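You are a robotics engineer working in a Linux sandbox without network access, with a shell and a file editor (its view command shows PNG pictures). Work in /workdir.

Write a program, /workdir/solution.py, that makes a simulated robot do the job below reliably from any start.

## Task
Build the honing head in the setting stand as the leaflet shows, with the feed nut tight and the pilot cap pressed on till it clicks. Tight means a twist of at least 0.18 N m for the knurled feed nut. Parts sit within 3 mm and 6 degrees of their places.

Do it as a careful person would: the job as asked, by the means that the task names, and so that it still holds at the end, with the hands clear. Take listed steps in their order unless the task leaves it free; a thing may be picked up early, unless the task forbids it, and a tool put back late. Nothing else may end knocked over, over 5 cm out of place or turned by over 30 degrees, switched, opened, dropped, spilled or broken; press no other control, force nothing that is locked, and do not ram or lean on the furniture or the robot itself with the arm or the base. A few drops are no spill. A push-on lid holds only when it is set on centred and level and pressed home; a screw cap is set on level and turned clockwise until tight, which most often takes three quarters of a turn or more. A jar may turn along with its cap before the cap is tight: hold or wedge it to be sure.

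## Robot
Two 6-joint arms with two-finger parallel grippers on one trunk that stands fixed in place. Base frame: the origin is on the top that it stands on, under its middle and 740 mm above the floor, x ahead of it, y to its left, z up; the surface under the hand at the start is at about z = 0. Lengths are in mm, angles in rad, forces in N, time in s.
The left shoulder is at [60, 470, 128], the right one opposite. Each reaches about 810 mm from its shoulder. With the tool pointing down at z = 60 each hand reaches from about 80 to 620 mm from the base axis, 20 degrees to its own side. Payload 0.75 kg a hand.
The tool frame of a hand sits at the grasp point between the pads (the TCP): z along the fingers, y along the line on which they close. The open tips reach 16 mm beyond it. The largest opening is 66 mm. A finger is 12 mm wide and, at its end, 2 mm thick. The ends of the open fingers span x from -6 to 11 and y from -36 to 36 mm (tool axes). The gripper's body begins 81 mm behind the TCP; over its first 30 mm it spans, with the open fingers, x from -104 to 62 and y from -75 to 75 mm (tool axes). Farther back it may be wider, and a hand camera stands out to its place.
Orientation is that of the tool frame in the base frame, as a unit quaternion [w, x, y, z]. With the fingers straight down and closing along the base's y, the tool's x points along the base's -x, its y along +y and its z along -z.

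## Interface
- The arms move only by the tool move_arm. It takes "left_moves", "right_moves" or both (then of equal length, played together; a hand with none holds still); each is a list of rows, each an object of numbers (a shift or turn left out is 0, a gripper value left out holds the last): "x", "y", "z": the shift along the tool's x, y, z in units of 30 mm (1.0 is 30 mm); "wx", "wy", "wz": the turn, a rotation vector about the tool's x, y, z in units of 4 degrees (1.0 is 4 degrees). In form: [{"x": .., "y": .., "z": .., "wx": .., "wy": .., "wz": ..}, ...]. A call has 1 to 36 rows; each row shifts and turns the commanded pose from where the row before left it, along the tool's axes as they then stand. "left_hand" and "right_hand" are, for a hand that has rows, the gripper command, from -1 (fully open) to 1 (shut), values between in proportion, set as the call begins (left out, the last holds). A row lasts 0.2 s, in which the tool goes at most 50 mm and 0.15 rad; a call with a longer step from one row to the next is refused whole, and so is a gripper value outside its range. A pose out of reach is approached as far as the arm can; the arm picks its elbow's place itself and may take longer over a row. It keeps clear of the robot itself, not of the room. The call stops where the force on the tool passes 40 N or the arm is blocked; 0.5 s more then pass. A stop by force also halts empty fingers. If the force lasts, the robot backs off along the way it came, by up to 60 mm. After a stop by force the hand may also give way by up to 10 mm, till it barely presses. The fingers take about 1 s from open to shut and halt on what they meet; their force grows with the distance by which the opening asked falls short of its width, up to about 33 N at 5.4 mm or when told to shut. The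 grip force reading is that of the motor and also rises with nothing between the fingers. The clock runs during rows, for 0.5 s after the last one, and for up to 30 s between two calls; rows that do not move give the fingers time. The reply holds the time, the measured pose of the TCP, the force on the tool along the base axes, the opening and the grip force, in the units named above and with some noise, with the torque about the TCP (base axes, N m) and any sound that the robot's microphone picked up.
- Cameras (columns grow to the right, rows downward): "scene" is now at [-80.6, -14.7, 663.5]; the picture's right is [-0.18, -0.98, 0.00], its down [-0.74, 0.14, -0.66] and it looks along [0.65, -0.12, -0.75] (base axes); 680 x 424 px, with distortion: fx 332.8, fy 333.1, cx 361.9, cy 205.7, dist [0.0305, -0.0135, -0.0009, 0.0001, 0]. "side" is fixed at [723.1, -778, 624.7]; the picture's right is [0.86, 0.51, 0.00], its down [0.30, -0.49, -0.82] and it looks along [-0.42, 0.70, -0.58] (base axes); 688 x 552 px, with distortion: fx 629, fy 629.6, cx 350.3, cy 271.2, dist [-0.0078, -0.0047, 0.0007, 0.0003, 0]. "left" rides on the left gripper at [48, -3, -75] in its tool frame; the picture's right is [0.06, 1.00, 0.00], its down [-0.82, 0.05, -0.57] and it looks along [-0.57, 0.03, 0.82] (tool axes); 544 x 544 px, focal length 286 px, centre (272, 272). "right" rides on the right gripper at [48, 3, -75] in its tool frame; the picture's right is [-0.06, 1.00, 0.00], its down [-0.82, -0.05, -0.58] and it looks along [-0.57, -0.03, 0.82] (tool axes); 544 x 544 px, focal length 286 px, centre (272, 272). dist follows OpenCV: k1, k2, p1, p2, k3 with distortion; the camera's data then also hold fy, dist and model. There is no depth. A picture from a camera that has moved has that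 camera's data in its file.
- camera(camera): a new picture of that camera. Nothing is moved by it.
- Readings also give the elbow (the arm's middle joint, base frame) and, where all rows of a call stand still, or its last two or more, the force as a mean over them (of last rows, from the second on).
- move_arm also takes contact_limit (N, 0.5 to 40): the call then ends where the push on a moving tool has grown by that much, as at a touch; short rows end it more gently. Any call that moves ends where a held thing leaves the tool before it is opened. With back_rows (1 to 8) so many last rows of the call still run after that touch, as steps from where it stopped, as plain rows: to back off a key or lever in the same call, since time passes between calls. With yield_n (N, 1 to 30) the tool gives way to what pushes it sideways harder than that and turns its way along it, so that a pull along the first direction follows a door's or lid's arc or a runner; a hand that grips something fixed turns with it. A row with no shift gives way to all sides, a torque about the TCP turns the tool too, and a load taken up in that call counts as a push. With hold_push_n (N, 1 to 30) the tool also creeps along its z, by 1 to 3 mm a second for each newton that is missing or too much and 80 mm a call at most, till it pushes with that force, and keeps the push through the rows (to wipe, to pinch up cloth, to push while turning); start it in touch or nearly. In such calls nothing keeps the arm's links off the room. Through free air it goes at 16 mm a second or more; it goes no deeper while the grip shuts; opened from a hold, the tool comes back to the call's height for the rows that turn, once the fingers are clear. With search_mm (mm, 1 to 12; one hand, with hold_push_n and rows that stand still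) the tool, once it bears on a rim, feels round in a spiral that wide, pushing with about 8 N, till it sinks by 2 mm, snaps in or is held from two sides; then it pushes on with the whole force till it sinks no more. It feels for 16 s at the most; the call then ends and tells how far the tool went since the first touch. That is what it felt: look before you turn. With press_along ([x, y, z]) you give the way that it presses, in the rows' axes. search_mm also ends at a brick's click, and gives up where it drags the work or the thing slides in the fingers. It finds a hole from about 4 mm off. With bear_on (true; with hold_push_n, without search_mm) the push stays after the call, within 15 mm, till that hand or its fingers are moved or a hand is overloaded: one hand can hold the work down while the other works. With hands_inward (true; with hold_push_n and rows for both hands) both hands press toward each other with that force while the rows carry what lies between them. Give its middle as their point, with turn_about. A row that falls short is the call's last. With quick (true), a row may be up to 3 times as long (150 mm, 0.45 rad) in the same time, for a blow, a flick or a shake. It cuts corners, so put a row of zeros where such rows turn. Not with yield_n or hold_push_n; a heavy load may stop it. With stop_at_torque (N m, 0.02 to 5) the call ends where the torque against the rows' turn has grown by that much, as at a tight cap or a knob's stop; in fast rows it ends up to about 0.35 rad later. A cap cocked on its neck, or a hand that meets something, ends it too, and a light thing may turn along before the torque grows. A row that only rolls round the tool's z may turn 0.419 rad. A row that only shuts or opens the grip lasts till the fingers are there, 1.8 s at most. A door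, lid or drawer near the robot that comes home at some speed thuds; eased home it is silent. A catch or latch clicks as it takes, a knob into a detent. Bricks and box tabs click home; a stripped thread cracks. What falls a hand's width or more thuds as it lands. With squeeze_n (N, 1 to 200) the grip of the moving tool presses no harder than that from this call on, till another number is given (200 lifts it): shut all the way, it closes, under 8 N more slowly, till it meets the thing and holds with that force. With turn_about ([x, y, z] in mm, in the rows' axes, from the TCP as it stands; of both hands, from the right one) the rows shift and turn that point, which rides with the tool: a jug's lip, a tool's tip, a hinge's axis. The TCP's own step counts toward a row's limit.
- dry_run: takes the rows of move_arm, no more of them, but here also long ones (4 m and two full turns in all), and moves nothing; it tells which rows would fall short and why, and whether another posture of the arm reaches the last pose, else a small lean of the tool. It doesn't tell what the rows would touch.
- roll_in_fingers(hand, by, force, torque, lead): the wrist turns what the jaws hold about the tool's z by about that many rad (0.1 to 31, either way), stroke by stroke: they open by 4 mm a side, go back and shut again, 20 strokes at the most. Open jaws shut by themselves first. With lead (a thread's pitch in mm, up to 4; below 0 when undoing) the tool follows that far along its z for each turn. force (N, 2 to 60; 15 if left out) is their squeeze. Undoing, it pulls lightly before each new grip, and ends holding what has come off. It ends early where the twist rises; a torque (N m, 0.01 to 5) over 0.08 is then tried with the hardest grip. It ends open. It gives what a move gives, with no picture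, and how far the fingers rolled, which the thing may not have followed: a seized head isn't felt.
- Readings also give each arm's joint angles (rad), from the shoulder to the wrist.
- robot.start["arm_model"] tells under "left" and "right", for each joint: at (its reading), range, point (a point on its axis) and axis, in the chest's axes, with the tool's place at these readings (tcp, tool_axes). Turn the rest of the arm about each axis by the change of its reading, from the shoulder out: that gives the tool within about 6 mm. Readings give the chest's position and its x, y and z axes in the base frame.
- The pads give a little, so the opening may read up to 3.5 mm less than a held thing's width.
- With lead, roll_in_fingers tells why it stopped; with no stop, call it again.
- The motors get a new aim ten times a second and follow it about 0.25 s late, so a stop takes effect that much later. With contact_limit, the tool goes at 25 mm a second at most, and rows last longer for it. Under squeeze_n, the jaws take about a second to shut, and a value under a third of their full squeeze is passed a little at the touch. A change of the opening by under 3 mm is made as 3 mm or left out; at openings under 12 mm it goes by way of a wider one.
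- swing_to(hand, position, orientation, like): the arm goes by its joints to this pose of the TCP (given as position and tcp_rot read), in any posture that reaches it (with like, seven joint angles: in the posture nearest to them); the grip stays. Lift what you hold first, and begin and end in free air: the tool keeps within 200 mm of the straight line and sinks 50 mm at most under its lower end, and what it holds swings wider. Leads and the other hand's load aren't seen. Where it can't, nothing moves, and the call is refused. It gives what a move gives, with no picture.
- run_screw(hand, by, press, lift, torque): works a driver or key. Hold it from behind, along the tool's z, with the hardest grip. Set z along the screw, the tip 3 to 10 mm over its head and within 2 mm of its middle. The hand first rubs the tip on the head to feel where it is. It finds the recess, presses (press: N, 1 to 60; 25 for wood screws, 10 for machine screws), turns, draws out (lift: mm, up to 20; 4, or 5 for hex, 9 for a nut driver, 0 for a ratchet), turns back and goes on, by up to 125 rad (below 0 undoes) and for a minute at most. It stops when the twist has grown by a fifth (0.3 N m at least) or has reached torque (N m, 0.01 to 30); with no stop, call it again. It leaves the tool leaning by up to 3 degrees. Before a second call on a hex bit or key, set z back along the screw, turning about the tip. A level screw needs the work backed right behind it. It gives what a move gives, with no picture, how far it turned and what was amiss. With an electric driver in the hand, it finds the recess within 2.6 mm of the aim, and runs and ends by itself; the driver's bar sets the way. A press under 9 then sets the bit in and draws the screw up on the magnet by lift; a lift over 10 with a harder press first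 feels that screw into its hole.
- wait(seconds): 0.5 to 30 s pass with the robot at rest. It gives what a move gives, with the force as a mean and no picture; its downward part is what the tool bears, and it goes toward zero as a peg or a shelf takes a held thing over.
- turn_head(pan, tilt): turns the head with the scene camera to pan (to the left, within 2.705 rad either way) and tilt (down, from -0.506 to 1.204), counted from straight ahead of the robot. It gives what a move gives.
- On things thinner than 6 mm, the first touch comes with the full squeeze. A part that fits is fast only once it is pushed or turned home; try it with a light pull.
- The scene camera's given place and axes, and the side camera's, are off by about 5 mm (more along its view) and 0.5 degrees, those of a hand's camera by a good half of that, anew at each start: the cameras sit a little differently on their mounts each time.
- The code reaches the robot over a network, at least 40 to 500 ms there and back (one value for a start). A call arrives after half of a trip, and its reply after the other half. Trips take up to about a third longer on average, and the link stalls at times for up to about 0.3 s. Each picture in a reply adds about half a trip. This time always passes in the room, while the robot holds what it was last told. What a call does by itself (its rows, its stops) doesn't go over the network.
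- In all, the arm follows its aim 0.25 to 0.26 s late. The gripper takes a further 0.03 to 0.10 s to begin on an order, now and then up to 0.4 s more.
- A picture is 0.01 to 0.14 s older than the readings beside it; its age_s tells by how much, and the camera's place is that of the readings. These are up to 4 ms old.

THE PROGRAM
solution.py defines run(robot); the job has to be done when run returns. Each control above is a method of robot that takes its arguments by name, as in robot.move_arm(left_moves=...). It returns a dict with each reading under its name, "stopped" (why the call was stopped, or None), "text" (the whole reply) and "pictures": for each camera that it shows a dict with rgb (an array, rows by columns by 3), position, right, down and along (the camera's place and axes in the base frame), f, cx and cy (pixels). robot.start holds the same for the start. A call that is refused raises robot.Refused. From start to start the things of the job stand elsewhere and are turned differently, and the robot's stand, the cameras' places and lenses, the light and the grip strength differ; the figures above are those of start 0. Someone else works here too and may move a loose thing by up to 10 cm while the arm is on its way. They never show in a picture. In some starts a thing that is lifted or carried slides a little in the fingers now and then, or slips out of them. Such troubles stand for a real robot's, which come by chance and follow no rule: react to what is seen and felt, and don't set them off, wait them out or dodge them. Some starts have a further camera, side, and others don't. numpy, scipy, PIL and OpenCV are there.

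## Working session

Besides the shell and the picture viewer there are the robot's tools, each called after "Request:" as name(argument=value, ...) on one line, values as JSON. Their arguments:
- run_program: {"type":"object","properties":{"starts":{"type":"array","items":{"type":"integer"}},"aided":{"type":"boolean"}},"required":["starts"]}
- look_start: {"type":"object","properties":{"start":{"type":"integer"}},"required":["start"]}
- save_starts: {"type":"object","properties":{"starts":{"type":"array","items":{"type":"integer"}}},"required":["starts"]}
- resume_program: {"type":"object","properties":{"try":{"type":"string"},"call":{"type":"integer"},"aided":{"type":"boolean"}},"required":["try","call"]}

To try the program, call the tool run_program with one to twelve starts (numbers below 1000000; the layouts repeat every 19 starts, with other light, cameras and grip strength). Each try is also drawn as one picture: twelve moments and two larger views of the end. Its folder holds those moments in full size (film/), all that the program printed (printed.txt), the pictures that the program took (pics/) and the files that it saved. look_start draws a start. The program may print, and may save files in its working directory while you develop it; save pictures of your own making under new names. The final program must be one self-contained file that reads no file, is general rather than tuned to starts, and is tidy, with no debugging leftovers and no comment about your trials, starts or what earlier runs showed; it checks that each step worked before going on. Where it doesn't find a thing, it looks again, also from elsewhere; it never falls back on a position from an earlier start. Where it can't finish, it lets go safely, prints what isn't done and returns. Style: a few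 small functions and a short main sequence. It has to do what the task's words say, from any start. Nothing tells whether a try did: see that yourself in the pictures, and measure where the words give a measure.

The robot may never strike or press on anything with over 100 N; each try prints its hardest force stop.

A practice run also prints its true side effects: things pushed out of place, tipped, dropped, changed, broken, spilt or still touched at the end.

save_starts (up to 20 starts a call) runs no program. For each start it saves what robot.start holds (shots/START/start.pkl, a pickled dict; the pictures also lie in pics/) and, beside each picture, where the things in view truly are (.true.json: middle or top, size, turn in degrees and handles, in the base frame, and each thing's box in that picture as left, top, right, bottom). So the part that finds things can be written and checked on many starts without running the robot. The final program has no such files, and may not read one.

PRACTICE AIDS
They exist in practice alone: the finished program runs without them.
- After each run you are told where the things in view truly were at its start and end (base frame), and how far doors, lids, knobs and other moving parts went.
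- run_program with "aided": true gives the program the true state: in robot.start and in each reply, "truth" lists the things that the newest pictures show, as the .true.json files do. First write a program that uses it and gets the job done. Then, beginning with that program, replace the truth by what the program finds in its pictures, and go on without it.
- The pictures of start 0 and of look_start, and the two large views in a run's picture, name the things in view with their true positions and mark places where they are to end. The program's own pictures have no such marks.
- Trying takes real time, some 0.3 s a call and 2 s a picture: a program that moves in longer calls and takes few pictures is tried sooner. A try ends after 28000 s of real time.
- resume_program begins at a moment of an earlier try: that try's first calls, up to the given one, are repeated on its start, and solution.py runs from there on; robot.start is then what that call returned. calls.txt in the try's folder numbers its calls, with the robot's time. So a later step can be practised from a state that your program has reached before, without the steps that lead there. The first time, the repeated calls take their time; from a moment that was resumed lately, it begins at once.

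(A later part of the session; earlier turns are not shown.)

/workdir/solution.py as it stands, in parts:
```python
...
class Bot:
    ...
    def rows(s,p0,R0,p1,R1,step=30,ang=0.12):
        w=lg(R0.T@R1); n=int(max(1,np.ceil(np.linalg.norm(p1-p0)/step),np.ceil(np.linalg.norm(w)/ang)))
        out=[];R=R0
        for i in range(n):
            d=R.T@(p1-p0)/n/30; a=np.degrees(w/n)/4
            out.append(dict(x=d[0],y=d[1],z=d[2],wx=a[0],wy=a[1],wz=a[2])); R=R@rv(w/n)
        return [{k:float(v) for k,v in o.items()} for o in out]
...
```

Request:
run_program(starts=[7])

```text
start 7: the program ran to its end; ended at 67 s after 46 calls; force stops 0; side effects: none; picture: runs/003_start7/film.png
truly, at the start (base frame, mm): head body middle [242.0, 136.0, 78.0], turned -26.0 degrees; honing stone middle [340.0, 215.0, 37.0], turned 180.0 degrees; honing stone middle [340.0, 165.0, 37.0], turned 180.0 degrees; honing stone middle [340.0, 115.0, 37.0], turned 180.0 degrees; honing stone middle [340.0, 65.0, 37.0], turned 180.0 degrees; expander cone middle [303.0, -224.0, 25.0], turned 0.0 degrees; retaining cup middle [168.0, -127.0, 8.0], turned 48.0 degrees; feed spring middle [383.0, -8.0, 9.0], turned -107.0 degrees; thrust washer middle [450.0, -400.0, 21.0], turned -90.0 degrees; knurled feed nut middle [165.0, -362.0, 7.0], turned 88.0 degrees; pilot cap middle [486.0, -133.0, 9.0], turned -171.0 degrees; leaflet middle [678.0, 21.0, 133.0], turned -92.0 degrees
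truly, at the end (base frame, mm): head body middle [242.0, 136.0, 78.0], turned -26.0 degrees; honing stone middle [340.0, 215.0, 37.0], turned 180.0 degrees; honing stone middle [340.0, 165.0, 37.0], turned 180.0 degrees; honing stone middle [340.0, 115.0, 37.0], turned 180.0 degrees; honing stone middle [340.0, 65.0, 37.0], turned 180.0 degrees; expander cone middle [303.0, -224.0, 25.0], turned 0.0 degrees; retaining cup middle [168.0, -127.0, 8.0], turned 48.0 degrees; feed spring middle [383.0, -8.0, 9.0], turned -107.0 degrees; thrust washer middle [450.0, -400.0, 21.0], turned -90.0 degrees; knurled feed nut middle [165.0, -362.0, 7.0], turned 88.0 degrees; pilot cap middle [486.0, -133.0, 9.0], turned -171.0 degrees; leaflet middle [678.0, 21.0, 133.0], turned -92.0 degrees
  0.11] F [-0.8, -0.7, -1.3] t 48.1 None [0.929, 0.162, 0.0, 1.641, 0.002, 1.337, 0.927]
z-1 [ 298.5 -150.7  145.8] [-0.11  0.11  0.11] F [-1.8, -1.7, -1.0] t 49.5 None [0.929, 0.162, 0.0, 1.641, 0.002, 1.34, 0.927]
z-1 [ 298.2 -151.2  145.9] [-0.23  0.23  0.11] F [-3.2, -3.9, -2.6] t 51.0 None [0.929, 0.162, 0.0, 1.641, 0.002, 1.346, 0.927]
z-1 [ 298.  -151.5  146. ] [-0.34  0.34  0.11] F [-3.5, -2.6, -1.9] t 52.6 None [0.929, 0.162, 0.0, 1.639, 0.002, 1.349, 0.927]
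z-1 [ 298.1 -151.3  147.3] [-0.34  0.34  0.11] F [-2.0, -3.0, -2.3] t 53.9 None [0.929, 0.162, 0.0, 1.635, 0.002, 1.353, 0.927]
z-1 [ 298.2 -151.2  147.6] [-0.34  0.34  0.11] F [-1.4, -1.2, -2.4] t 55.5 None [0.929, 0.162, 0.0, 1.634, 0.002, 1.353, 0.927]
y+30 [ 299.4 -122.7  150.4] [-0.11  0.11  0.11] F [-3.9, -5.5, -1.3] t 57.1 None [0.967, 0.236, 0.0, 1.524, 0.002, 1.388, 0.963]
y-30 [ 299.6 -147.5  146.8] [-0.46  0.46  0.11] F [3.7, 5.7, 1.4] t 58.7 None [0.932, 0.178, 0.0, 1.614, 0.002, 1.361, 0.929]
y+30 [ 300.6 -122.3  150.2] [-0.11  0.11  0.11] F [-3.1, -6.2, -2.1] t 60.4 None [0.965, 0.239, 0.0, 1.518, 0.002, 1.388, 0.962]
y-30 [ 300.3 -148.1  144.9] [-0.46  0.34  0.11] F [2.6, 6.7, 0.9] t 62.0 None [0.929, 0.178, 0.0, 1.621, 0.002, 1.354, 0.927]
right hand would fall short: row 1 (row 1: the arm would meet the other arm; short by 454.0 mm and 0.0 rad; no clear posture reaches the last pose from here)
swing [ 298.9 -149.9  143.1] [-0.8   0.69  0.11] F [-0.1, 0.9, 0.2] t 63.8 None [0.929, 0.178, 0.0, 1.628, 0.002, 1.354, 0.927]
swing [ 298.9 -150.2  143. ] [-0.92  0.69  0.11] F [1.8, 2.1, 1.7] t 65.1 None [0.929, 0.178, 0.0, 1.628, 0.002, 1.356, 0.927]
swing [ 298.7 -150.9  143. ] [-1.03  0.8   0.11] F [0.4, 0.7, -0.9] t 66.4 None [0.929, 0.178, 0.0, 1.628, 0.0, 1.358, 0.927]
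time: 66.4
left_position: [340.9, 90.8, 254.5]
left_tcp_rot: [-0.009, 0.003, 1.0, 0.008]
left_ft_force: [-0.4, -0.1, -0.3]
left_torque: [0.0, 0.0, 0.03]
left_opening: 65.9
left_grasp_force: 0.1
left_joint angles: [0.93, 0.471, 0.0, 0.808, 0.005, 1.887, 0.927]
left_elbow: [173.0, 318.0, 368.0]
right_position: [298.7, -150.9, 143.0]
right_tcp_rot: [-0.007, -0.001, 1.0, -0.009]
right_ft_force: [0.4, 0.7, -0.9]
right_torque: [0.07, -0.04, -0.02]
right_opening: 65.9
right_grasp_force: 0.0
right_joint angles: [0.929, 0.178, 0.0, 1.628, 0.0, 1.358, 0.927]
right_elbow: [127.1, -380.9, 413.0]
chest position: [-0.1, -0.1, 128.0]
chest axes: [[1.0, 0.0, 0.0], [0.0, 1.0, 0.0], [0.0, 0.0, 1.0]]
head pan, tilt: [-0.337, 0.892]
```

```bash
cd /workdir; head -c 6500 runs/003*/printed.txt
```

```text
go right [ 300 -150  150] err [ 2.1 -0.9  7.3] [ 0.46 -0.34  0.  ] F [0.7, 0.0, 2.2] None t 1.4 []
w [ 301.8 -151.2  156. ] [ 0.46 -0.34  0.  ] F [1.8, 0.9, 3.2] t 2.9 None [0.922, 0.154, 0.0, 1.618, 0.002, 1.363, 0.922]
w [ 301.6 -151.3  155.7] [ 0.34 -0.23  0.  ] F [1.1, 0.2, 1.5] t 5.0 None [0.922, 0.154, 0.0, 1.618, 0.002, 1.363, 0.922]
zero [ 301.5 -151.3  155.5] [ 0.34 -0.23  0.  ] F [0.2, -0.8, 1.3] t 6.2 None [0.922, 0.154, 0.0, 1.618, 0.002, 1.363, 0.922]
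zero [ 301.4 -151.   155.5] [ 0.34 -0.23  0.  ] F [1.9, 0.0, 1.5] t 7.4 None [0.922, 0.154, 0.0, 1.618, 0.002, 1.363, 0.922]
zero [ 301.3 -151.   155.3] [ 0.34 -0.23  0.  ] F [0.4, 0.0, 1.5] t 8.6 None [0.923, 0.154, 0.0, 1.62, 0.002, 1.363, 0.922]
x+1 [ 301.4 -150.8  155.1] [ 0.34 -0.23 -0.11] F [1.1, 0.7, 2.1] t 10.0 None [0.923, 0.155, 0.0, 1.62, 0.002, 1.361, 0.923]
x+1 [ 300.4 -150.4  154.8] [ 0.34 -0.23 -0.11] F [1.5, 1.5, 2.6] t 11.4 None [0.925, 0.155, 0.0, 1.62, 0.002, 1.361, 0.925]
x+1 [ 299.6 -150.5  152.9] [ 0.23 -0.11 -0.11] F [2.4, 1.7, 1.7] t 12.9 None [0.927, 0.155, 0.0, 1.625, 0.002, 1.358, 0.927]
x+1 [ 299.1 -151.   152. ] [ 0.11  0.   -0.11] F [2.0, 1.2, 1.7] t 14.2 None [0.927, 0.155, 0.0, 1.628, 0.002, 1.356, 0.927]
x+1 [ 298.3 -150.5  152. ] [ 0.11  0.   -0.11] F [2.8, 1.3, 2.0] t 15.8 None [0.93, 0.155, 0.0, 1.63, 0.002, 1.356, 0.93]
x+1 [ 297.  -150.6  150.7] [ 0.    0.11 -0.11] F [3.2, 2.6, 1.0] t 17.3 None [0.932, 0.155, 0.0, 1.634, 0.002, 1.354, 0.932]
x+1 [ 296.2 -149.9  150.3] [0.   0.11 0.  ] F [2.6, 2.9, 2.0] t 18.6 None [0.934, 0.155, 0.0, 1.634, 0.002, 1.354, 0.934]
x+1 [ 295.  -150.3  149.1] [-0.11  0.11  0.  ] F [3.6, 4.0, 0.8] t 20.1 None [0.937, 0.155, 0.0, 1.639, 0.002, 1.353, 0.935]
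x-1 [ 294.9 -150.3  149. ] [-0.23  0.23  0.  ] F [1.7, 2.5, -0.1] t 21.5 None [0.937, 0.154, 0.0, 1.639, 0.002, 1.353, 0.935]
x-1 [ 294.8 -150.4  149. ] [-0.23  0.23  0.  ] F [1.2, 2.1, 1.1] t 23.0 None [0.937, 0.154, 0.0, 1.639, 0.002, 1.353, 0.935]
x-1 [ 294.7 -150.5  149. ] [-0.23  0.23  0.  ] F [0.4, 1.9, -1.4] t 24.5 None [0.937, 0.154, 0.0, 1.641, 0.002, 1.353, 0.935]
x-1 [ 294.7 -150.5  149.1] [-0.23  0.23  0.  ] F [-1.3, 0.0, -0.6] t 25.9 None [0.937, 0.154, 0.0, 1.639, 0.002, 1.353, 0.935]
x-1 [ 294.6 -150.8  149.2] [-0.34  0.23  0.11] F [-3.1, -2.0, -2.0] t 27.4 None [0.937, 0.154, 0.0, 1.639, 0.002, 1.354, 0.934]
x-1 [ 294.8 -150.7  149.4] [-0.23  0.23  0.11] F [-2.4, -2.0, -1.4] t 28.8 None [0.937, 0.154, 0.0, 1.639, 0.002, 1.354, 0.934]
x-1 [ 295.1 -150.2  150.3] [-0.11  0.11  0.23] F [-4.4, -3.7, -1.7] t 30.4 None [0.935, 0.154, 0.0, 1.637, 0.002, 1.354, 0.932]
x-1 [ 296.7 -150.   150.9] [-0.11  0.11  0.23] F [-3.0, -3.6, -0.1] t 31.9 None [0.934, 0.155, 0.0, 1.632, 0.002, 1.356, 0.929]
z+1 [ 296.9 -149.9  151. ] [0.   0.   0.23] F [-2.3, -2.1, -0.3] t 33.3 None [0.934, 0.155, 0.0, 1.63, 0.002, 1.356, 0.929]
z+1 [ 297.3 -149.5  150.9] [0.11 0.   0.11] F [-1.8, -1.9, 2.4] t 34.9 None [0.932, 0.157, 0.0, 1.63, 0.002, 1.353, 0.929]
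z+1 [ 298.9 -149.2  150.5] [ 0.23 -0.11  0.23] F [-1.2, -1.1, 0.8] t 36.4 None [0.93, 0.157, 0.0, 1.63, 0.002, 1.349, 0.927]
z+1 [ 299.2 -148.9  150.4] [ 0.34 -0.23  0.11] F [0.7, -0.1, 1.9] t 37.9 None [0.93, 0.159, 0.0, 1.63, 0.002, 1.347, 0.927]
z+1 [ 299.4 -148.4  150.1] [ 0.46 -0.34  0.11] F [0.1, 1.0, 2.5] t 39.3 None [0.93, 0.159, 0.0, 1.63, 0.002, 1.344, 0.927]
z+1 [ 299.2 -148.8  148.7] [ 0.46 -0.34  0.11] F [-0.1, 1.1, 2.1] t 40.7 None [0.93, 0.159, 0.0, 1.635, 0.002, 1.339, 0.927]
z+1 [ 299.7 -148.4  147.4] [ 0.46 -0.34  0.11] F [-0.4, 0.6, 2.2] t 42.2 None [0.93, 0.161, 0.0, 1.635, 0.002, 1.335, 0.927]
z+1 [ 299.4 -148.9  146. ] [ 0.34 -0.34  0.11] F [0.6, 1.6, 2.2] t 43.6 None [0.93, 0.161, 0.0, 1.641, 0.002, 1.332, 0.927]
z-1 [ 299.3 -149.2  145.7] [ 0.34 -0.23  0.11] F [0.4, 0.1, 1.0] t 45.0 None [0.93, 0.161, 0.0, 1.641, 0.002, 1.332, 0.927]
z-1 [ 299.  -149.6  145.7] [ 0.23 -0.11  0.11] F [-1.8, -2.2, 0.6] t 46.5 None [0.929, 0.162, 0.0, 1.641, 0.002, 1.335, 0.927]
z-1 [ 298.9 -149.9  145.7] [0.11 0.   0.11] F [-0.8, -0.7, -1.3] t 48.1 None [0.929, 0.162, 0.0, 1.641, 0.002, 1.337, 0.927]
z-1 [ 298.5 -150.7  145.8] [-0.11  0.11  0.11] F [-1.8, -1.7, -1.0] t 49.5 None [0.929, 0.162, 0.0, 1.641, 0.002, 1.34, 0.927]
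z-1 [ 298.2 -151.2  145.9] [-0.23  0.23  0.11] F [-3.2, -3.9, -2.6] t 51.0 None [0.929, 0.162, 0.0, 1.641, 0.002, 1.346, 0.927]
z-1 [ 298.  -151.5  146. ] [-0.34  0.34  0.11] F [-3.5, -2.6, -1.9] t 52.6 None [0.929, 0.162, 0.0, 1.639, 0.002, 1.349, 0.927]
z-1 [ 298.1 -151.3  147.3] [-0.34  0.34  0.11] F [-2.0, -3.0, -2.3] t 53.9 None [0.929, 0.162, 0.0, 1.635, 0.002, 1.353, 0.927]
z-1 [ 298.2 -151.2  147.6] [-0.34  0.34  0.11] F [-1.4, -1.2, -2.4] t 55.5 None [0.929, 0.162, 0.0, 1.634, 0.002, 1.353, 0.927]
y+30 [ 299.4 -122.7  150.4] [-0.11  0.11  0.11] F [-3.9, -5.5, -1.3] t 57.1 None [0.967, 0.236, 0.0, 1.524, 0.002, 1.388, 0.963]
y-30 [ 299.6 -147.5  146.8] [-0.46  0.46  0.11] F [3.7, 5.7, 1.4] t 58.7 None [0.932, 0.178, 0.0, 1.614, 0.002, 1.361, 0.929]
y+30 [ 300.6 -122.3  150.2] [-0.11  0.11  0.11] F [-3.1, -6.2, -2.1] t 60.4 None [0.965, 0.239, 0.0, 1.518, 0.002, 1.388, 0.962]
y-30 [ 300.3 -148.1  144.9] [-0.46  0.34  0.11] F [2.6, 6.7, 0.9] t 62.0 None [0.929, 0.178, 0.0, 1.621, 0.002, 1.354, 0.927]
right hand would fall short: row 1 (row 1: the arm would meet the other arm; short by 454.0 mm and 0.0 rad; no clear posture reaches the last pose from here)
swing [ 298.9 -149.9  143.1] [-0.8   0.69  0.11] F [-0.1, 0.9, 0.2] t 63.8 None [0.929, 0.178, 0.0, 1.628, 0.002, 1.354, 0.927]
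swing [ 298.9 -150.2  143. ] [-0.92  0.69  0.11] F [1.8, 2.1, 1.7] t 65.1 None [0.929, 0.178, 0.0, 1.628, 0.002, 1.356, 0.927]
swing [ 298.7 -150.9  143. ] [-1.03  0.8   0.11] F [0.4, 0.7, -0.9] t 66.4 None [0.929, 0.178, 0.0, 1.628, 0.0, 1.358, 0.927]
time: 66.4
left_position: [340.9, 90.8, 254.5]
left_tcp_rot: [-0.009, 0.003, 1.0, 0.008]
left_ft_force: [-0.4, -0.1, -0.3]
left_torque: [0.0, 0.0, 0.03]
left_opening: 65.9
left_grasp_force: 0.1
left_joint angles: [0.93, 0.471, 0.0, 0.808, 0.005, 1.887, 0.927]
left_elbow: [173.0, 318.0, 368.0]
right_position: [298.7, -150.9, 143.0]
right_tcp_rot: [-0.007, -0.001, 1.0, -0.009]
right_ft_force: [0.4, 0.7, -0.9]
right_torque: [0.07, -0.04, -0.02]
right_opening: 65.9
right_grasp_force: 0.0
right_joint angles: [0.929, 0.178, 0.0, 1.628, 0.0, 1.358, 0.927]
right_elbow: [127.1, -380.9, 413.0]
chest position: [-0.1, -0.1, 128.0]
chest axes: [[1.0, 0.0, 0.0], [0.0, 1.0, 0.0], [0.0, 0.0, 1.0]]
head pan, tilt: [-0.337, 0
```

```bash
cd /workdir
cat > dev/lib1.py <<'EOF'
import numpy as np, cv2, pickle, time
from scipy.spatial.transform import Rotation as Rot
np.set_printoptions(precision=2, suppress=True, linewidth=170)
def q2R(q): return Rot.from_quat([q[1],q[2],q[3],q[0]]).as_matrix()
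def R2q(R):
    q=Rot.from_matrix(R).as_quat(); return [float(q[3]),float(q[0]),float(q[1]),float(q[2])]
def rv(v): return cv2.Rodrigues(np.asarray(v,float))[0]
def lg(R): return Rot.from_matrix(R).as_rotvec()
def Rz(a): return rv([0,0,a])
def Ry(a): return rv([0,a,0])
def Rx(a): return rv([a,0,0])
rad=np.radians
DOWN=np.diag([-1.,1,-1])
def down(yaw=0,pitch=0): return Rz(rad(yaw))@Ry(-rad(pitch))@DOWN
SIDE={'left':1,'right':-1}
LO=np.array([-3.05,-1.81,0.035,-3.05,-1.83,-3.05]); HI=np.array([3.05,1.22,3.1,3.05,2.19,3.05])
def sgn(h): s=-SIDE[h]; return np.array([s,1,1,s,1,s])
def shoulder(h): return np.array([60.,470*SIDE[h],128])
def fk(h,q,full=False):
    a=np.asarray(q)*sgn(h); R=Rz(a[0])@Ry(a[1]); e=shoulder(h)+R@[59.55,0,300]
    R=R@Ry(a[2]); w=e+R@[0,0,300.]; R=R@Rz(a[3])@Ry(a[4])@Rz(a[5]); p=w+R@[0,0,199.7]
    return (p,R,e,w) if full else (p,R)
def ik(h,p,R,near=None,margin=0.0):
    w=p-199.7*R[:,2]-shoulder(h); a1=np.arctan2(w[1],w[0]); r=np.hypot(w[0],w[1]); D=np.hypot(r,w[2])
    L1=np.hypot(59.55,300); off=np.arctan2(59.55,300); c=(D*D-L1*L1-9e4)/(600*L1)
    if abs(c)>=1: return None
    g=np.arccos(c); a2=np.arctan2(r,w[2])-np.arctan2(300*np.sin(g),L1+300*c)-off; a3=g+off
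    M=(Rz(a1)@Ry(a2+a3)).T@R; sols=[]
    for s in (1,-1):
        a5=s*np.arccos(np.clip(M[2,2],-1,1)); a4=np.arctan2(s*M[1,2],s*M[0,2]); a6=np.arctan2(s*M[2,1],-s*M[2,0])
        q=np.array([a1,a2,a3,a4,a5,a6])*sgn(h)
        if np.all(q>LO+margin) and np.all(q<HI-margin): sols.append(q)
    if not sols: return None
    if near is None: return min(sols,key=lambda q:abs(q[3]))
    return min(sols,key=lambda q:np.abs(q-near).sum())
CAMP={'left':np.array([48.,-3,-75]),'right':np.array([48.,3,-75])}
HANDPTS=np.array([[x,y,z] for x in(-6,11) for y in(-36,36) for z in (16,)]+[[x,y,z] for x in(-30,62) for y in(-75,75) for z in(-81,-111)]+[[-104,y,z] for y in(-25,25) for z in (-81,-150)]+[[0,0,-200]],float)
def view_pose(h,target,az,el,d,flip=False,alpha=15):
    """camera looks along azimuth az, el degrees down, the target alpha above the axis"""
    look=np.array([np.cos(rad(el))*np.cos(rad(az)),np.cos(rad(el))*np.sin(rad(az)),-np.sin(rad(el))])
    tz=el+(35-alpha)*(-1 if flip else 1)
    R=down(az,90-tz)
    if flip: R=R@Rz(np.pi)
    return np.asarray(target)-look*d-R@CAMP[h],R
class Bot:
    def __init__(s,robot):
        s.r=robot; s.last=robot.start; s.log=[]; s.txt=open('log.txt','w')
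        s.cmd={h:s.pose(h) for h in SIDE}
        s.truth0=robot.start.get('truth')
    def say(s,*a): print(*a,file=s.txt,flush=True)
    def thing(s,name,T=None): return [t for t in (T or s.truth0) if name in t['name']]
    def pose(s,h): return np.array(s.last[h+'_position']),q2R(s.last[h+'_tcp_rot'])
    def q(s,h): return np.delete(np.array(s.last[h+'_joint angles']),2)
    def call(s,name,**kw):
        r=getattr(s.r,name)(**kw)
        if 'left_position' in r: s.last=r
        return r
    def path(s,h,poses,step=30,ang=0.12,**kw):
        p0,R0=s.cmd[h]; rows=[]
        for p1,R1 in poses:
            p1=np.array(p1,float)
            w=lg(R0.T@R1); n=int(max(1,np.ceil(np.linalg.norm(p1-p0)/step),np.ceil(np.linalg.norm(w)/ang))); R=R0
            for i in range(n):
                d=R.T@(p1-p0)/n/30; a=np.degrees(w/n)/4
                rows.append(dict(zip(('x','y','z','wx','wy','wz'),map(float,(*d,*a))))); R=R@rv(w/n)
            p0,R0=p1,R1
        for i in range(0,len(rows),36):
            r=s.call('move_arm',**{h+'_moves':rows[i:i+36]},**kw)
            if r['stopped']: break
        s.cmd[h]=(p0,R0) if not r['stopped'] else s.pose(h)
        p,R=s.pose(h)
        s.say('go',h,p0,'err',p-p0,np.degrees(lg(R@R0.T)),'F',r[h+'_ft_force'],'open',r[h+'_opening'],r['stopped'],'t',r['time'],extra(r))
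        return r
    def go(s,h,p,R,**kw): return s.path(h,[(p,R)],**kw)
    def jgo(s,h,p,R,**kw):
        q0=ik(h,*s.cmd[h],near=s.q(h)); q1=ik(h,np.array(p,float),R,near=q0)
        n=int(np.ceil(max(np.abs(q1-q0).max()/0.1,1)))
        return s.path(h,[fk(h,q0+(q1-q0)*(i+1)/n) for i in range(n)],step=45,ang=0.14,**kw)
    def swing(s,h,p,R):
        q=ik(h,np.array(p,float),R)
        r=s.call('swing_to',hand=h,position=list(map(float,p)),orientation=R2q(R),like=list(map(float,np.insert(q,2,0))))
        s.cmd[h]=(np.array(p,float),R); s.say('swing',h,p,s.pose(h)[0]-p,r['stopped']); return r
    def grip(s,h,mm,n=2,**kw):
        r=s.call('move_arm',**{h+'_moves':[{}]*n,h+'_hand':float(np.clip(1-2*mm/66,-1,1))},**kw)
        s.say('grip',h,mm,r[h+'_opening'],r[h+'_grasp_force'],r['stopped'],r['time'],extra(r)); return r
    def snap(s,cam,name):
        r=s.r.camera(camera=cam)
        pic=r['pictures'][cam]
        s.log.append(dict(name=name,cam=cam,pic=pic,state={k:v for k,v in s.last.items() if k not in('pictures',)},truth=r.get('truth')))
        return r
    def save(s):
        pickle.dump(s.log,open('log.pkl','wb'))
def extra(r):
    std=('time','left_p','left_t','left_f','left_o','left_g','left_j','left_e','right_p','right_t','right_f','right_o','right_g','right_j','right_e','chest','head','left joints','right joints')
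    return ' | '.join(l for l in r['text'].split('\n') if not l.startswith(std))
def orbit(b,h,name,c,views,top=200):
    for az,el,d in views:
        best=None
        for flip in (False,True):
            p,R=view_pose(h,c,az,el,d,flip); q=ik(h,p,R,margin=0.05)
            if q is None or (p+HANDPTS@R.T)[:,2].min()<18: continue
            cost=abs(q[3])+0.3*abs(q[5])+(5 if abs(q[4])<0.25 else 0)
            if best is None or cost<best[0]: best=(cost,p,R)
        if best is None: b.say('skip',name,az,el,d); continue
        _,p,R=best
        try:
            p0,R0=b.cmd[h]
            if p0[2]<top: b.go(h,[p0[0],p0[1],top],R0)
            b.swing(h,[p[0],p[1],max(top,p[2])],R); b.go(h,p,R); b.call('wait',seconds=0.5); b.snap(h,name)
        except Exception as e: b.say('fail',name,az,el,d,repr(e))
EOF
cat > dev/e3.py <<'EOF'
def run(robot):
    b=Bot(robot)
    C=lambda n,i=0:np.array(b.thing(n)[i]['centre'])
    B=C('body')
    b.go('right',[250,-400,280],down(0))
    orbit(b,'left','bodytop',B+[0,0,25],[(-60,88,165),(-20,70,160),(-100,70,160),(-150,60,160),(30,60,160),(-60,40,140)],250)
    orbit(b,'left','body',B,[(-90,15,160),(-60,15,160),(-120,15,160),(-90,30,160)],250)
    S=C('stone',0)
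    orbit(b,'left','stone',S+[0,0,15],[(-90,88,135),(-90,45,125),(-90,20,125),(-45,30,125),(0,50,125),(-135,35,125),(180,50,125)],230)
    b.save()
EOF
cat dev/lib1.py dev/e3.py > solution.py; grep -A12 -e '--- 18' layouts.txt | head -3
```

```text
--- 18 ['scene', 'right', 'left', 'side'] [285.6, 41.6, 268.3] [285.6, -306.6, 319.6] [-0.086, 1.115] [0.0, 0.1, 128.1] (424, 680, 3) 344.8 [-96.6  -5.4 644. ] (544, 544, 3) 285.7
    expander cone [260.0, 46.0, 25.0] [17.0, 17.0, 50.0] -66.0 0
    feed spring [325.0, -137.0, 9.0] [16.0, 16.0, 18.0] 24.0 0
```

Request:
run_program(starts=[18], aided=true)

```text
start 18: the program ran to its end; ended at 80 s after 60 calls; force stops 0; side effects: none; picture: runs/004_start18/film.png
truly, at the start (base frame, mm): head body middle [285.0, -12.0, 78.0], turned -89.0 degrees; honing stone middle [190.0, 265.0, 37.0], turned 180.0 degrees; honing stone middle [190.0, 215.0, 37.0], turned 180.0 degrees; honing stone middle [190.0, 165.0, 37.0], turned 180.0 degrees; honing stone middle [190.0, 115.0, 37.0], turned 180.0 degrees; expander cone middle [260.0, 46.0, 25.0], turned -66.0 degrees; retaining cup middle [66.0, -165.0, 8.0], turned -43.0 degrees; feed spring middle [325.0, -137.0, 9.0], turned 24.0 degrees; thrust washer middle [300.0, -350.0, 21.0], turned -90.0 degrees; knurled feed nut middle [348.0, -52.0, 7.0], turned 9.0 degrees; pilot cap middle [220.0, -285.0, 9.0], turned -96.0 degrees; leaflet middle [540.0, -47.0, 133.0], turned -92.0 degrees
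truly, at the end (base frame, mm): head body middle [285.0, -12.0, 78.0], turned -89.0 degrees; honing stone middle [190.0, 265.0, 37.0], turned 180.0 degrees; honing stone middle [190.0, 215.0, 37.0], turned 180.0 degrees; honing stone middle [190.0, 165.0, 37.0], turned 180.0 degrees; honing stone middle [190.0, 115.0, 37.0], turned 180.0 degrees; expander cone middle [260.0, 46.0, 25.0], turned -66.0 degrees; retaining cup middle [66.0, -165.0, 8.0], turned -43.0 degrees; feed spring middle [325.0, -137.0, 9.0], turned 24.0 degrees; thrust washer middle [300.0, -350.0, 21.0], turned -90.0 degrees; knurled feed nut middle [348.0, -52.0, 7.0], turned 9.0 degrees; pilot cap middle [220.0, -285.0, 9.0], turned -96.0 degrees; leaflet middle [540.0, -47.0, 133.0], turned -92.0 degrees
```

```bash
cd /workdir; grep -E 'skip|fail' runs/004*/log.txt | cut -c1-200; cat > dev/sheet.py <<'EOF'
import sys,pickle,cv2,numpy as np,glob
def load(run):
    return pickle.load(open(glob.glob(f'/workdir/runs/{int(run):03d}_*/log.pkl')[0],'rb'))
def proj(pic,P):
    d=np.asarray(P,float)-pic['position']; z=d@pic['along']
    return np.stack([pic['cx']+pic['f']*(d@pic['right'])/z,pic['cy']+pic['f']*(d@pic['down'])/z],-1)
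def sheet(ims,cols,out='/workdir/pics/m1.png'):
    H=max(i.shape[0] for i in ims);W=max(i.shape[1] for i in ims)
    ims=[cv2.copyMakeBorder(i,0,H-i.shape[0],0,W-i.shape[1],0) for i in ims]
    while len(ims)%cols: ims.append(ims[0]*0)
    cv2.imwrite(out,np.vstack([np.hstack(ims[i:i+cols]) for i in range(0,len(ims),cols)]))
def bgr(e,gamma=1.0): return (255*(e['pic']['rgb'][...,::-1]/255.)**gamma).astype(np.uint8).copy()
def lab(im,t): im=np.ascontiguousarray(im); cv2.putText(im,str(t),(4,16),0,0.55,(0,255,255),2); return im
if __name__=='__main__':
    L=load(sys.argv[1]); idx=eval(sys.argv[2]) if len(sys.argv)>2 and sys.argv[2]!='all' else range(len(L))
    sc=float(sys.argv[3]) if len(sys.argv)>3 else 0.7
    ims=[lab(cv2.resize(bgr(L[i],0.8),None,fx=sc,fy=sc,interpolation=cv2.INTER_AREA if sc<1 else cv2.INTER_CUBIC),f"{i} {L[i]['name']}") for i in idx]
    sheet(ims,min(len(ims),max(1,int(1650/ims[0].shape[1]))))
EOF
python3 dev/sheet.py 4 all 0.6
```

```text
skip bodytop -60 88 165
fail bodytop -20 70 160 IndexError('index 2 is out of bounds for axis 0 with size 1')
fail bodytop -100 70 160 IndexError('index 2 is out of bounds for axis 0 with size 1')
fail bodytop -150 60 160 IndexError('index 2 is out of bounds for axis 0 with size 1')
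fail bodytop 30 60 160 IndexError('index 2 is out of bounds for axis 0 with size 1')
```

View /workdir/pics/m1.png

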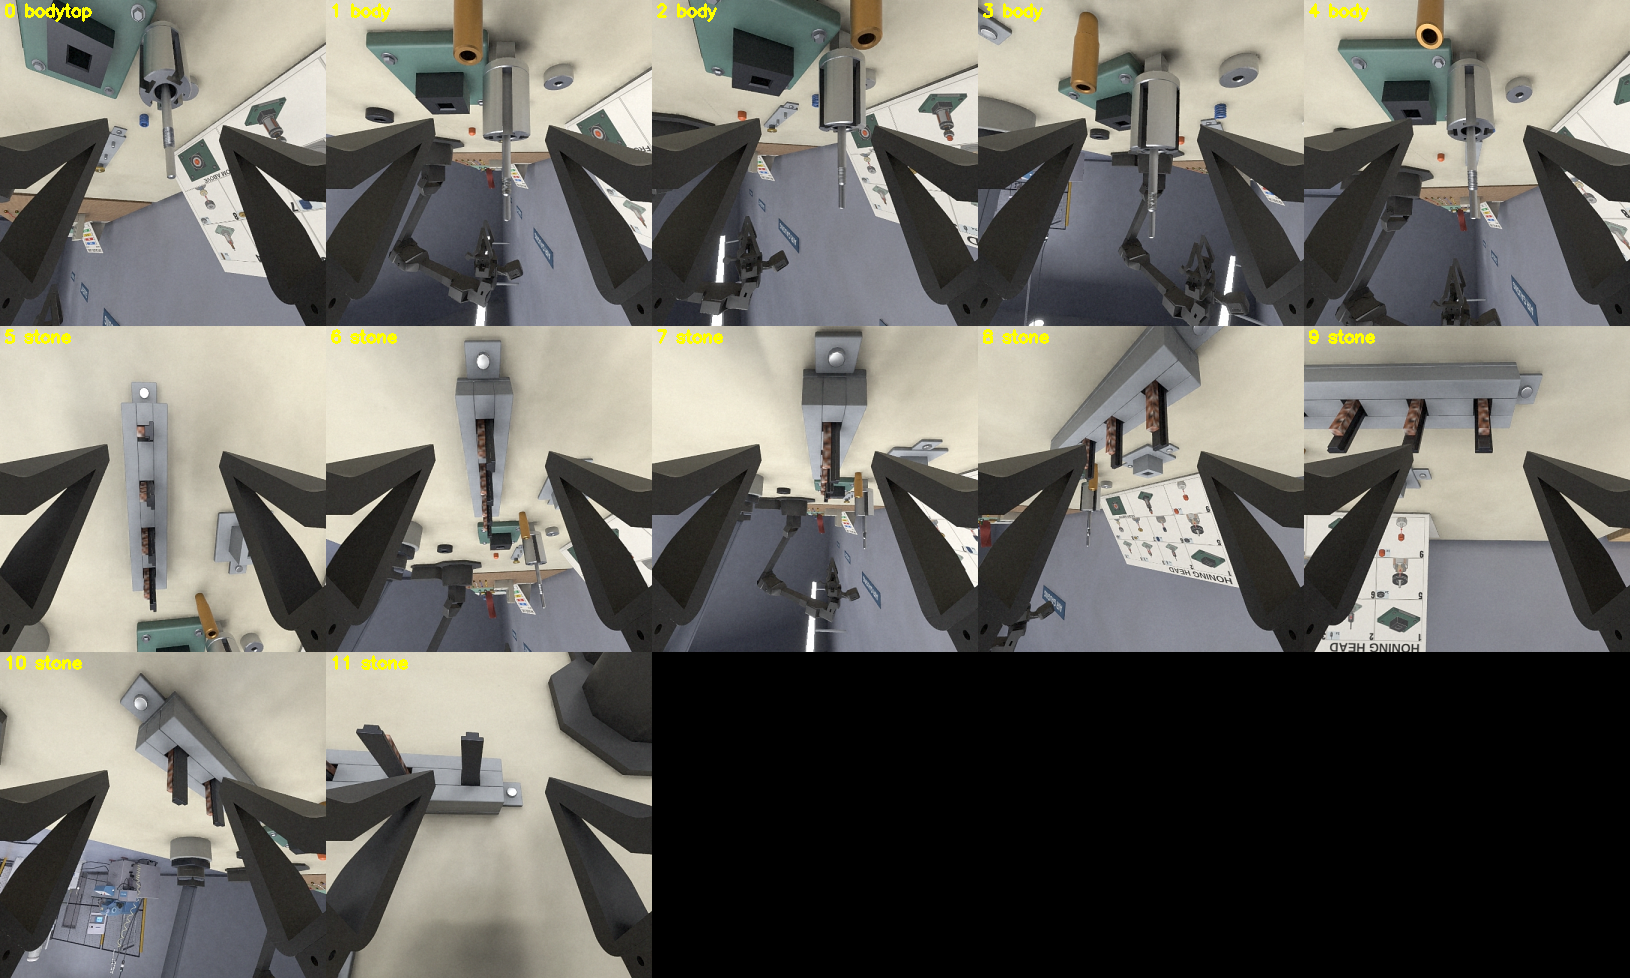

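```bash
cd /workdir; cat > dev/crop.py <<'EOF'
import sys
from sheet import *
# crop.py run scale gamma  i,x,y,w,h[,rot] ...
L=load(sys.argv[1]); sc=float(sys.argv[2]); g=float(sys.argv[3]); ims=[]
for a in sys.argv[4:]:
    v=list(map(int,a.split(','))); i,x,y,w,h=v[:5]
    im=cv2.resize(bgr(L[i],g)[y:y+h,x:x+w],None,fx=sc,fy=sc,interpolation=cv2.INTER_CUBIC)
    for t in range((x+19)//20*20,x+w,20): cv2.putText(im,str(t),(int((t-x+.5)*sc)-2,10),0,0.35,(255,0,255),1); im[:14,int((t-x+.5)*sc)]=(255,0,255)
    for t in range((y+19)//20*20,y+h,20): cv2.putText(im,str(t),(0,int((t-y+.5)*sc)-2),0,0.35,(255,0,255),1); im[int((t-y+.5)*sc),:14]=(255,0,255)
    ims.append(im)
sheet(ims,max(1,min(len(ims),int(1750/max(i.shape[1] for i in ims)))))
EOF
cd dev; python3 crop.py 18 3 0.7 0,220,20,130,300 1,240,60,130,320 3,230,80,130,330 4,220,80,130,300 2>/dev/null || python3 crop.py 4 3 0.7 0,220,20,130,300 1,240,60,130,320 3,230,80,130,330 4,220,80,130,300; cp ../pics/m1.png ../pics/m2.png;  python3 crop.py 4 4.5 0.55 5,200,140,90,120 6,220,130,90,120 7,260,140,90,120 8,250,80,90,130 9,260,100,90,120 10,250,140,90,120 11,200,115,90,120 11,40,110,100,120
```

```text
(no output)
```

View /workdir/pics/m2.png

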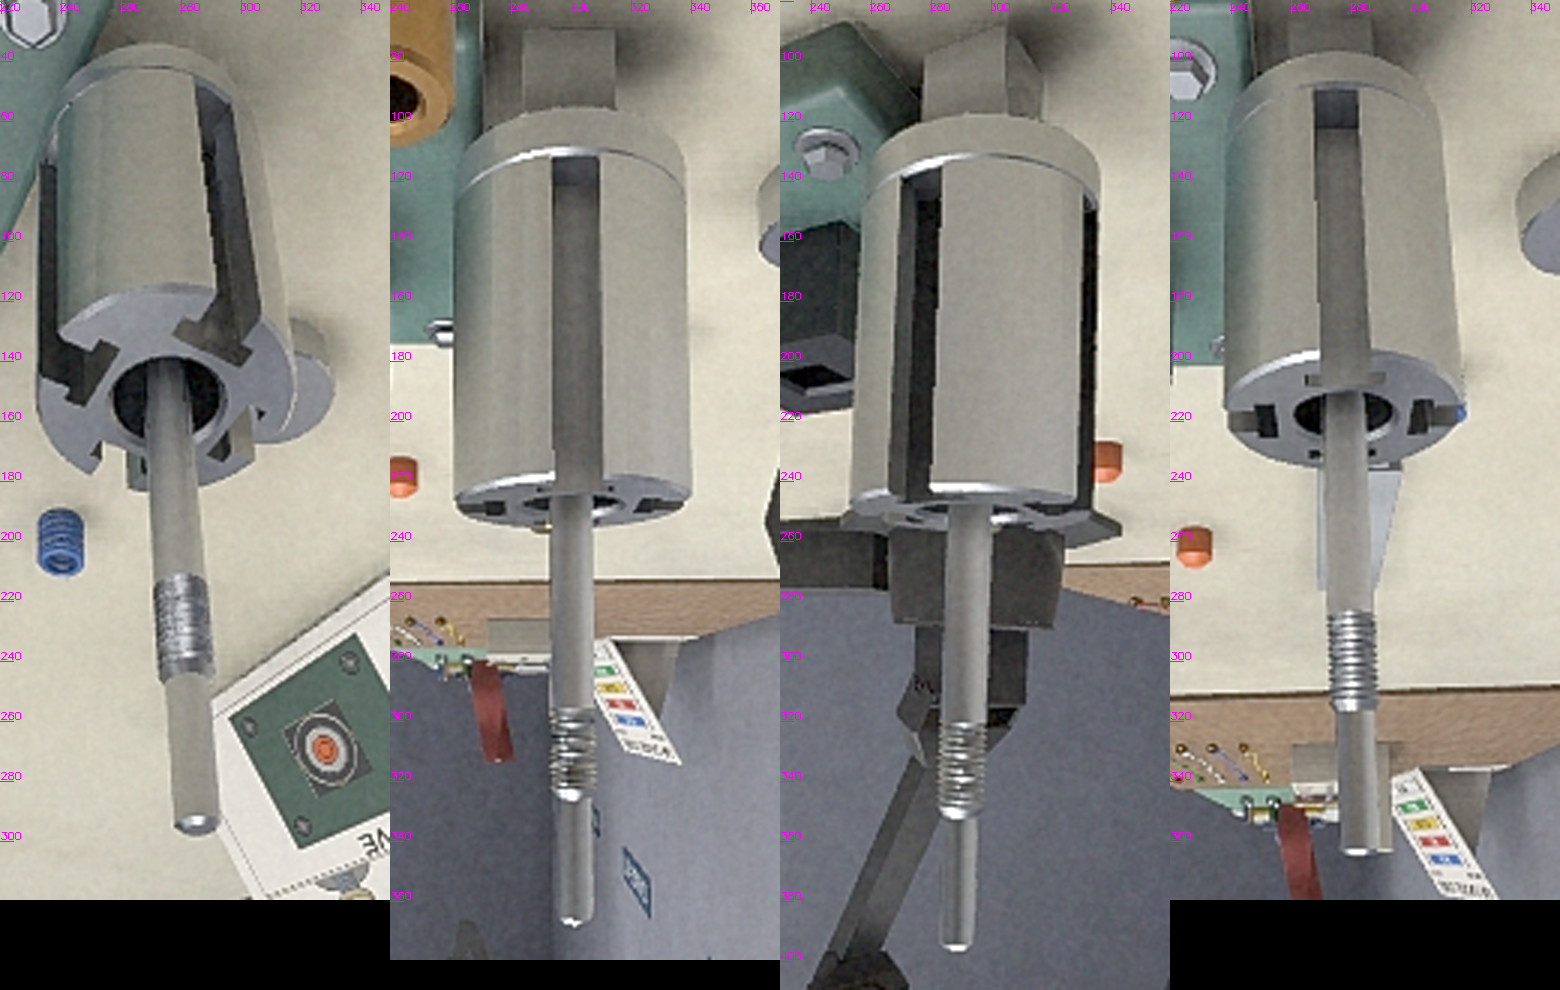

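View /workdir/pics/m1.png

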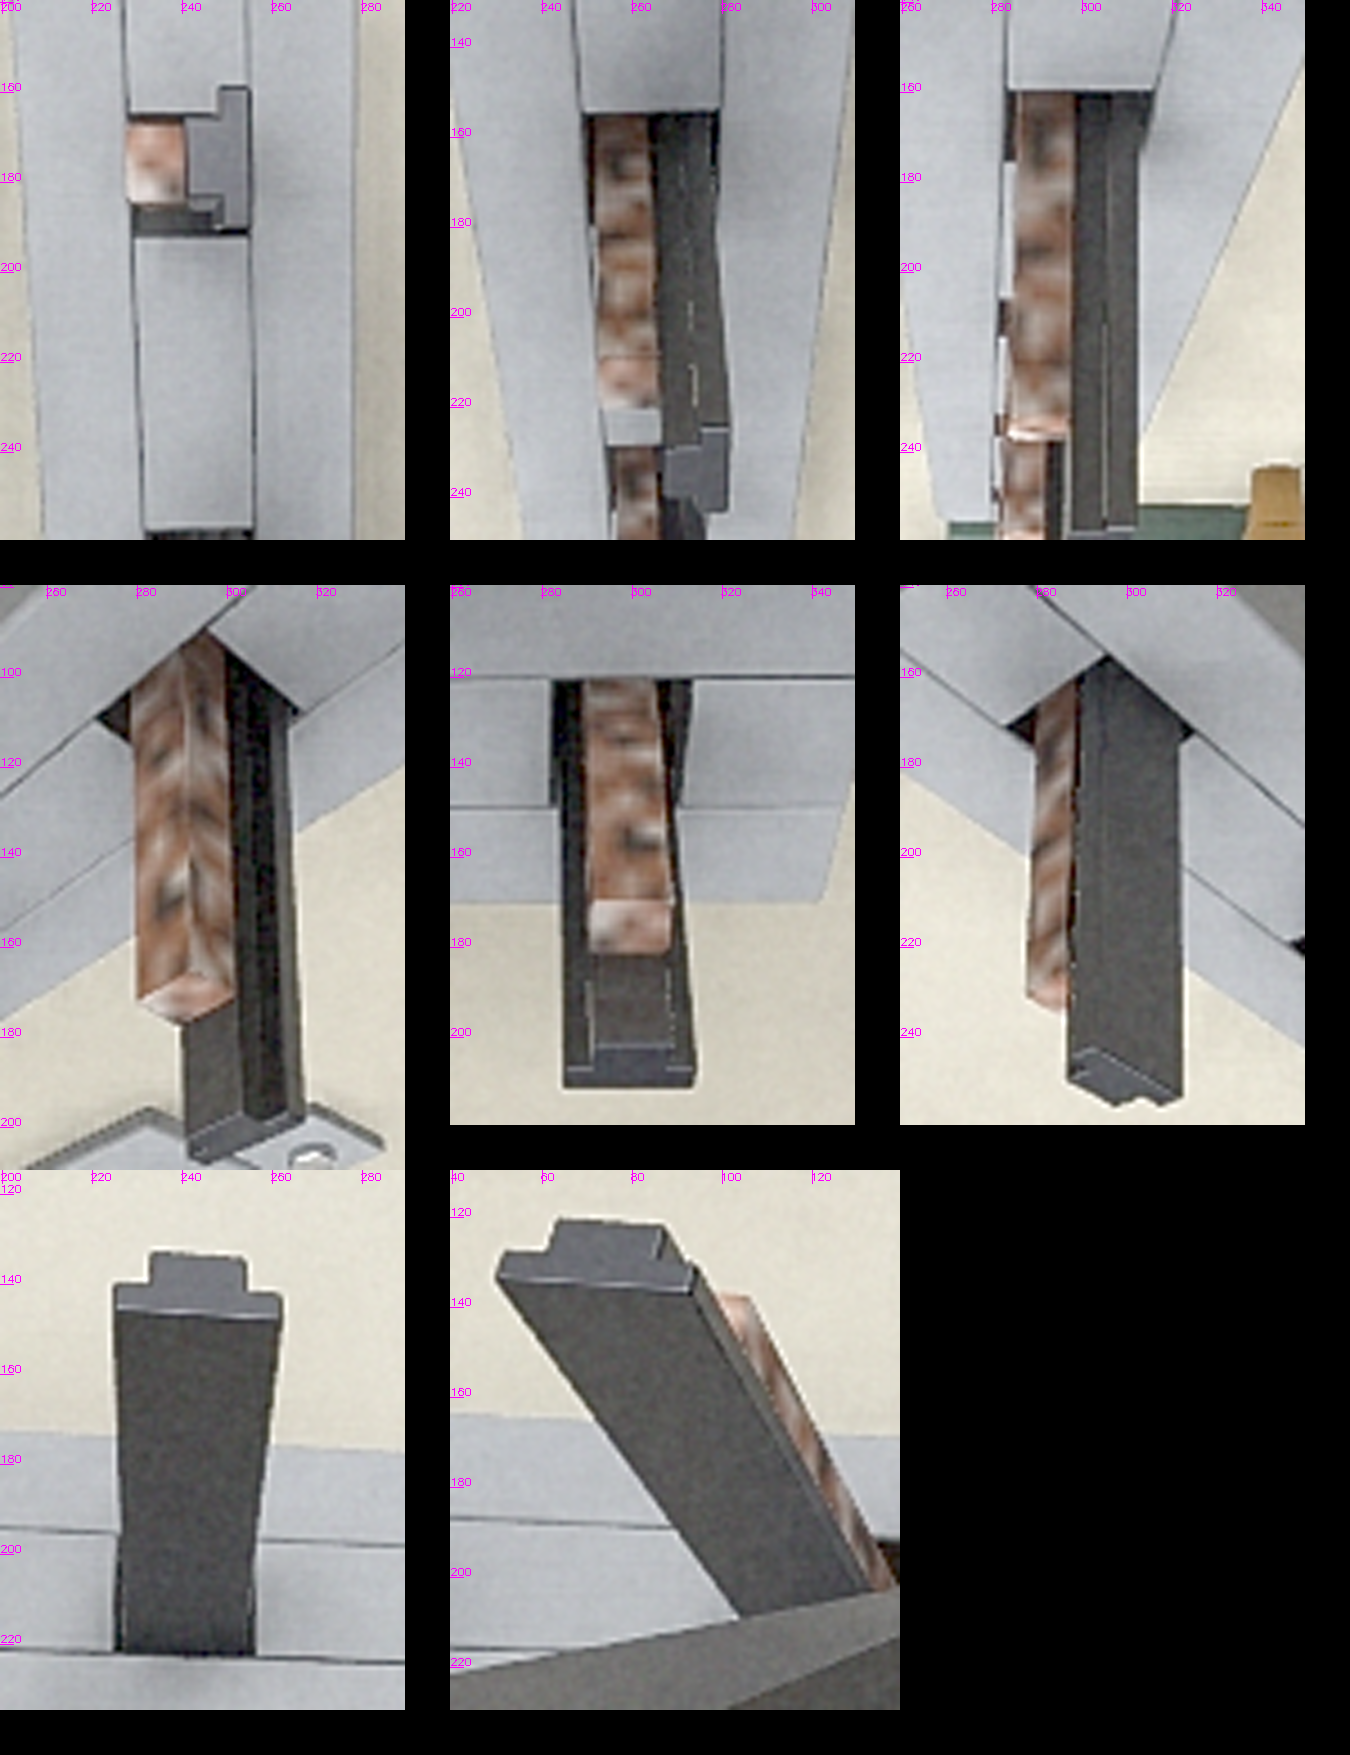

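```bash
cd /workdir; python3 - <<'EOF'
s=open('dev/lib1.py').read()
s=s.replace("""            b.swing(h,[p[0],p[1],max(top,p[2])],R); b.go""","""            pt=np.array([p[0],p[1],max(top,p[2])])
            while ik(h,pt,R,margin=0.03) is None: pt[2]-=5
            b.swing(h,pt,R); b.go""")
s=s.replace("""            if p0[2]<top: b.go(h,[p0[0],p0[1],top],R0)""","""            pt=np.array([p0[0],p0[1],max(top,p0[2])])
            while ik(h,pt,R0,margin=0.03) is None: pt[2]-=5
            b.go(h,pt,R0)""")
open('dev/lib1.py','w').write(s)
EOF
cat > dev/e3.py <<'EOF'
def run(robot):
    b=Bot(robot)
    C=lambda n,i=0:np.array(b.thing(n)[i]['centre'])
    B=C('body')
    if B[0]>220:
        b.go('left',[250,400,280],down(0))
        orbit(b,'right','stand',[350,-100,20],[(50,85,200),(0,60,170),(50,50,160),(90,60,160),(140,55,170),(90,30,160),(20,30,170)],130)
        for n in ('cone','cup','nut','washer','spring','cap'):
            c=C(n); az=np.degrees(np.arctan2(c[1]+470,c[0]-60))
            orbit(b,'right',n,c,[(az,80,140 if n=='cone' else 120),(az,50,120),(az,20,125),(az+30,25,125)],130)
        orbit(b,'right','strip',[450,-350,10],[(0,70,190),(0,35,170),(60,50,180)],130)
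    else:
        b.go('right',[250,-400,280],down(0))
        orbit(b,'left','bodytop',B+[0,0,10],[(-65,88,190),(-20,75,175),(-110,75,175),(-65,70,170),(-150,60,160),(20,60,160),(-65,50,150)],230)
        orbit(b,'left','holder',[400,100,10],[(-45,80,150),(-45,40,140),(-90,40,140),(0,60,150)],230)
        orbit(b,'left','rack',[290,140,10],[(0,75,250),(-90,70,250),(-45,45,230)],230)
    b.save()
EOF
cat dev/lib1.py dev/e3.py > solution.py
```

```text
(no output)
```

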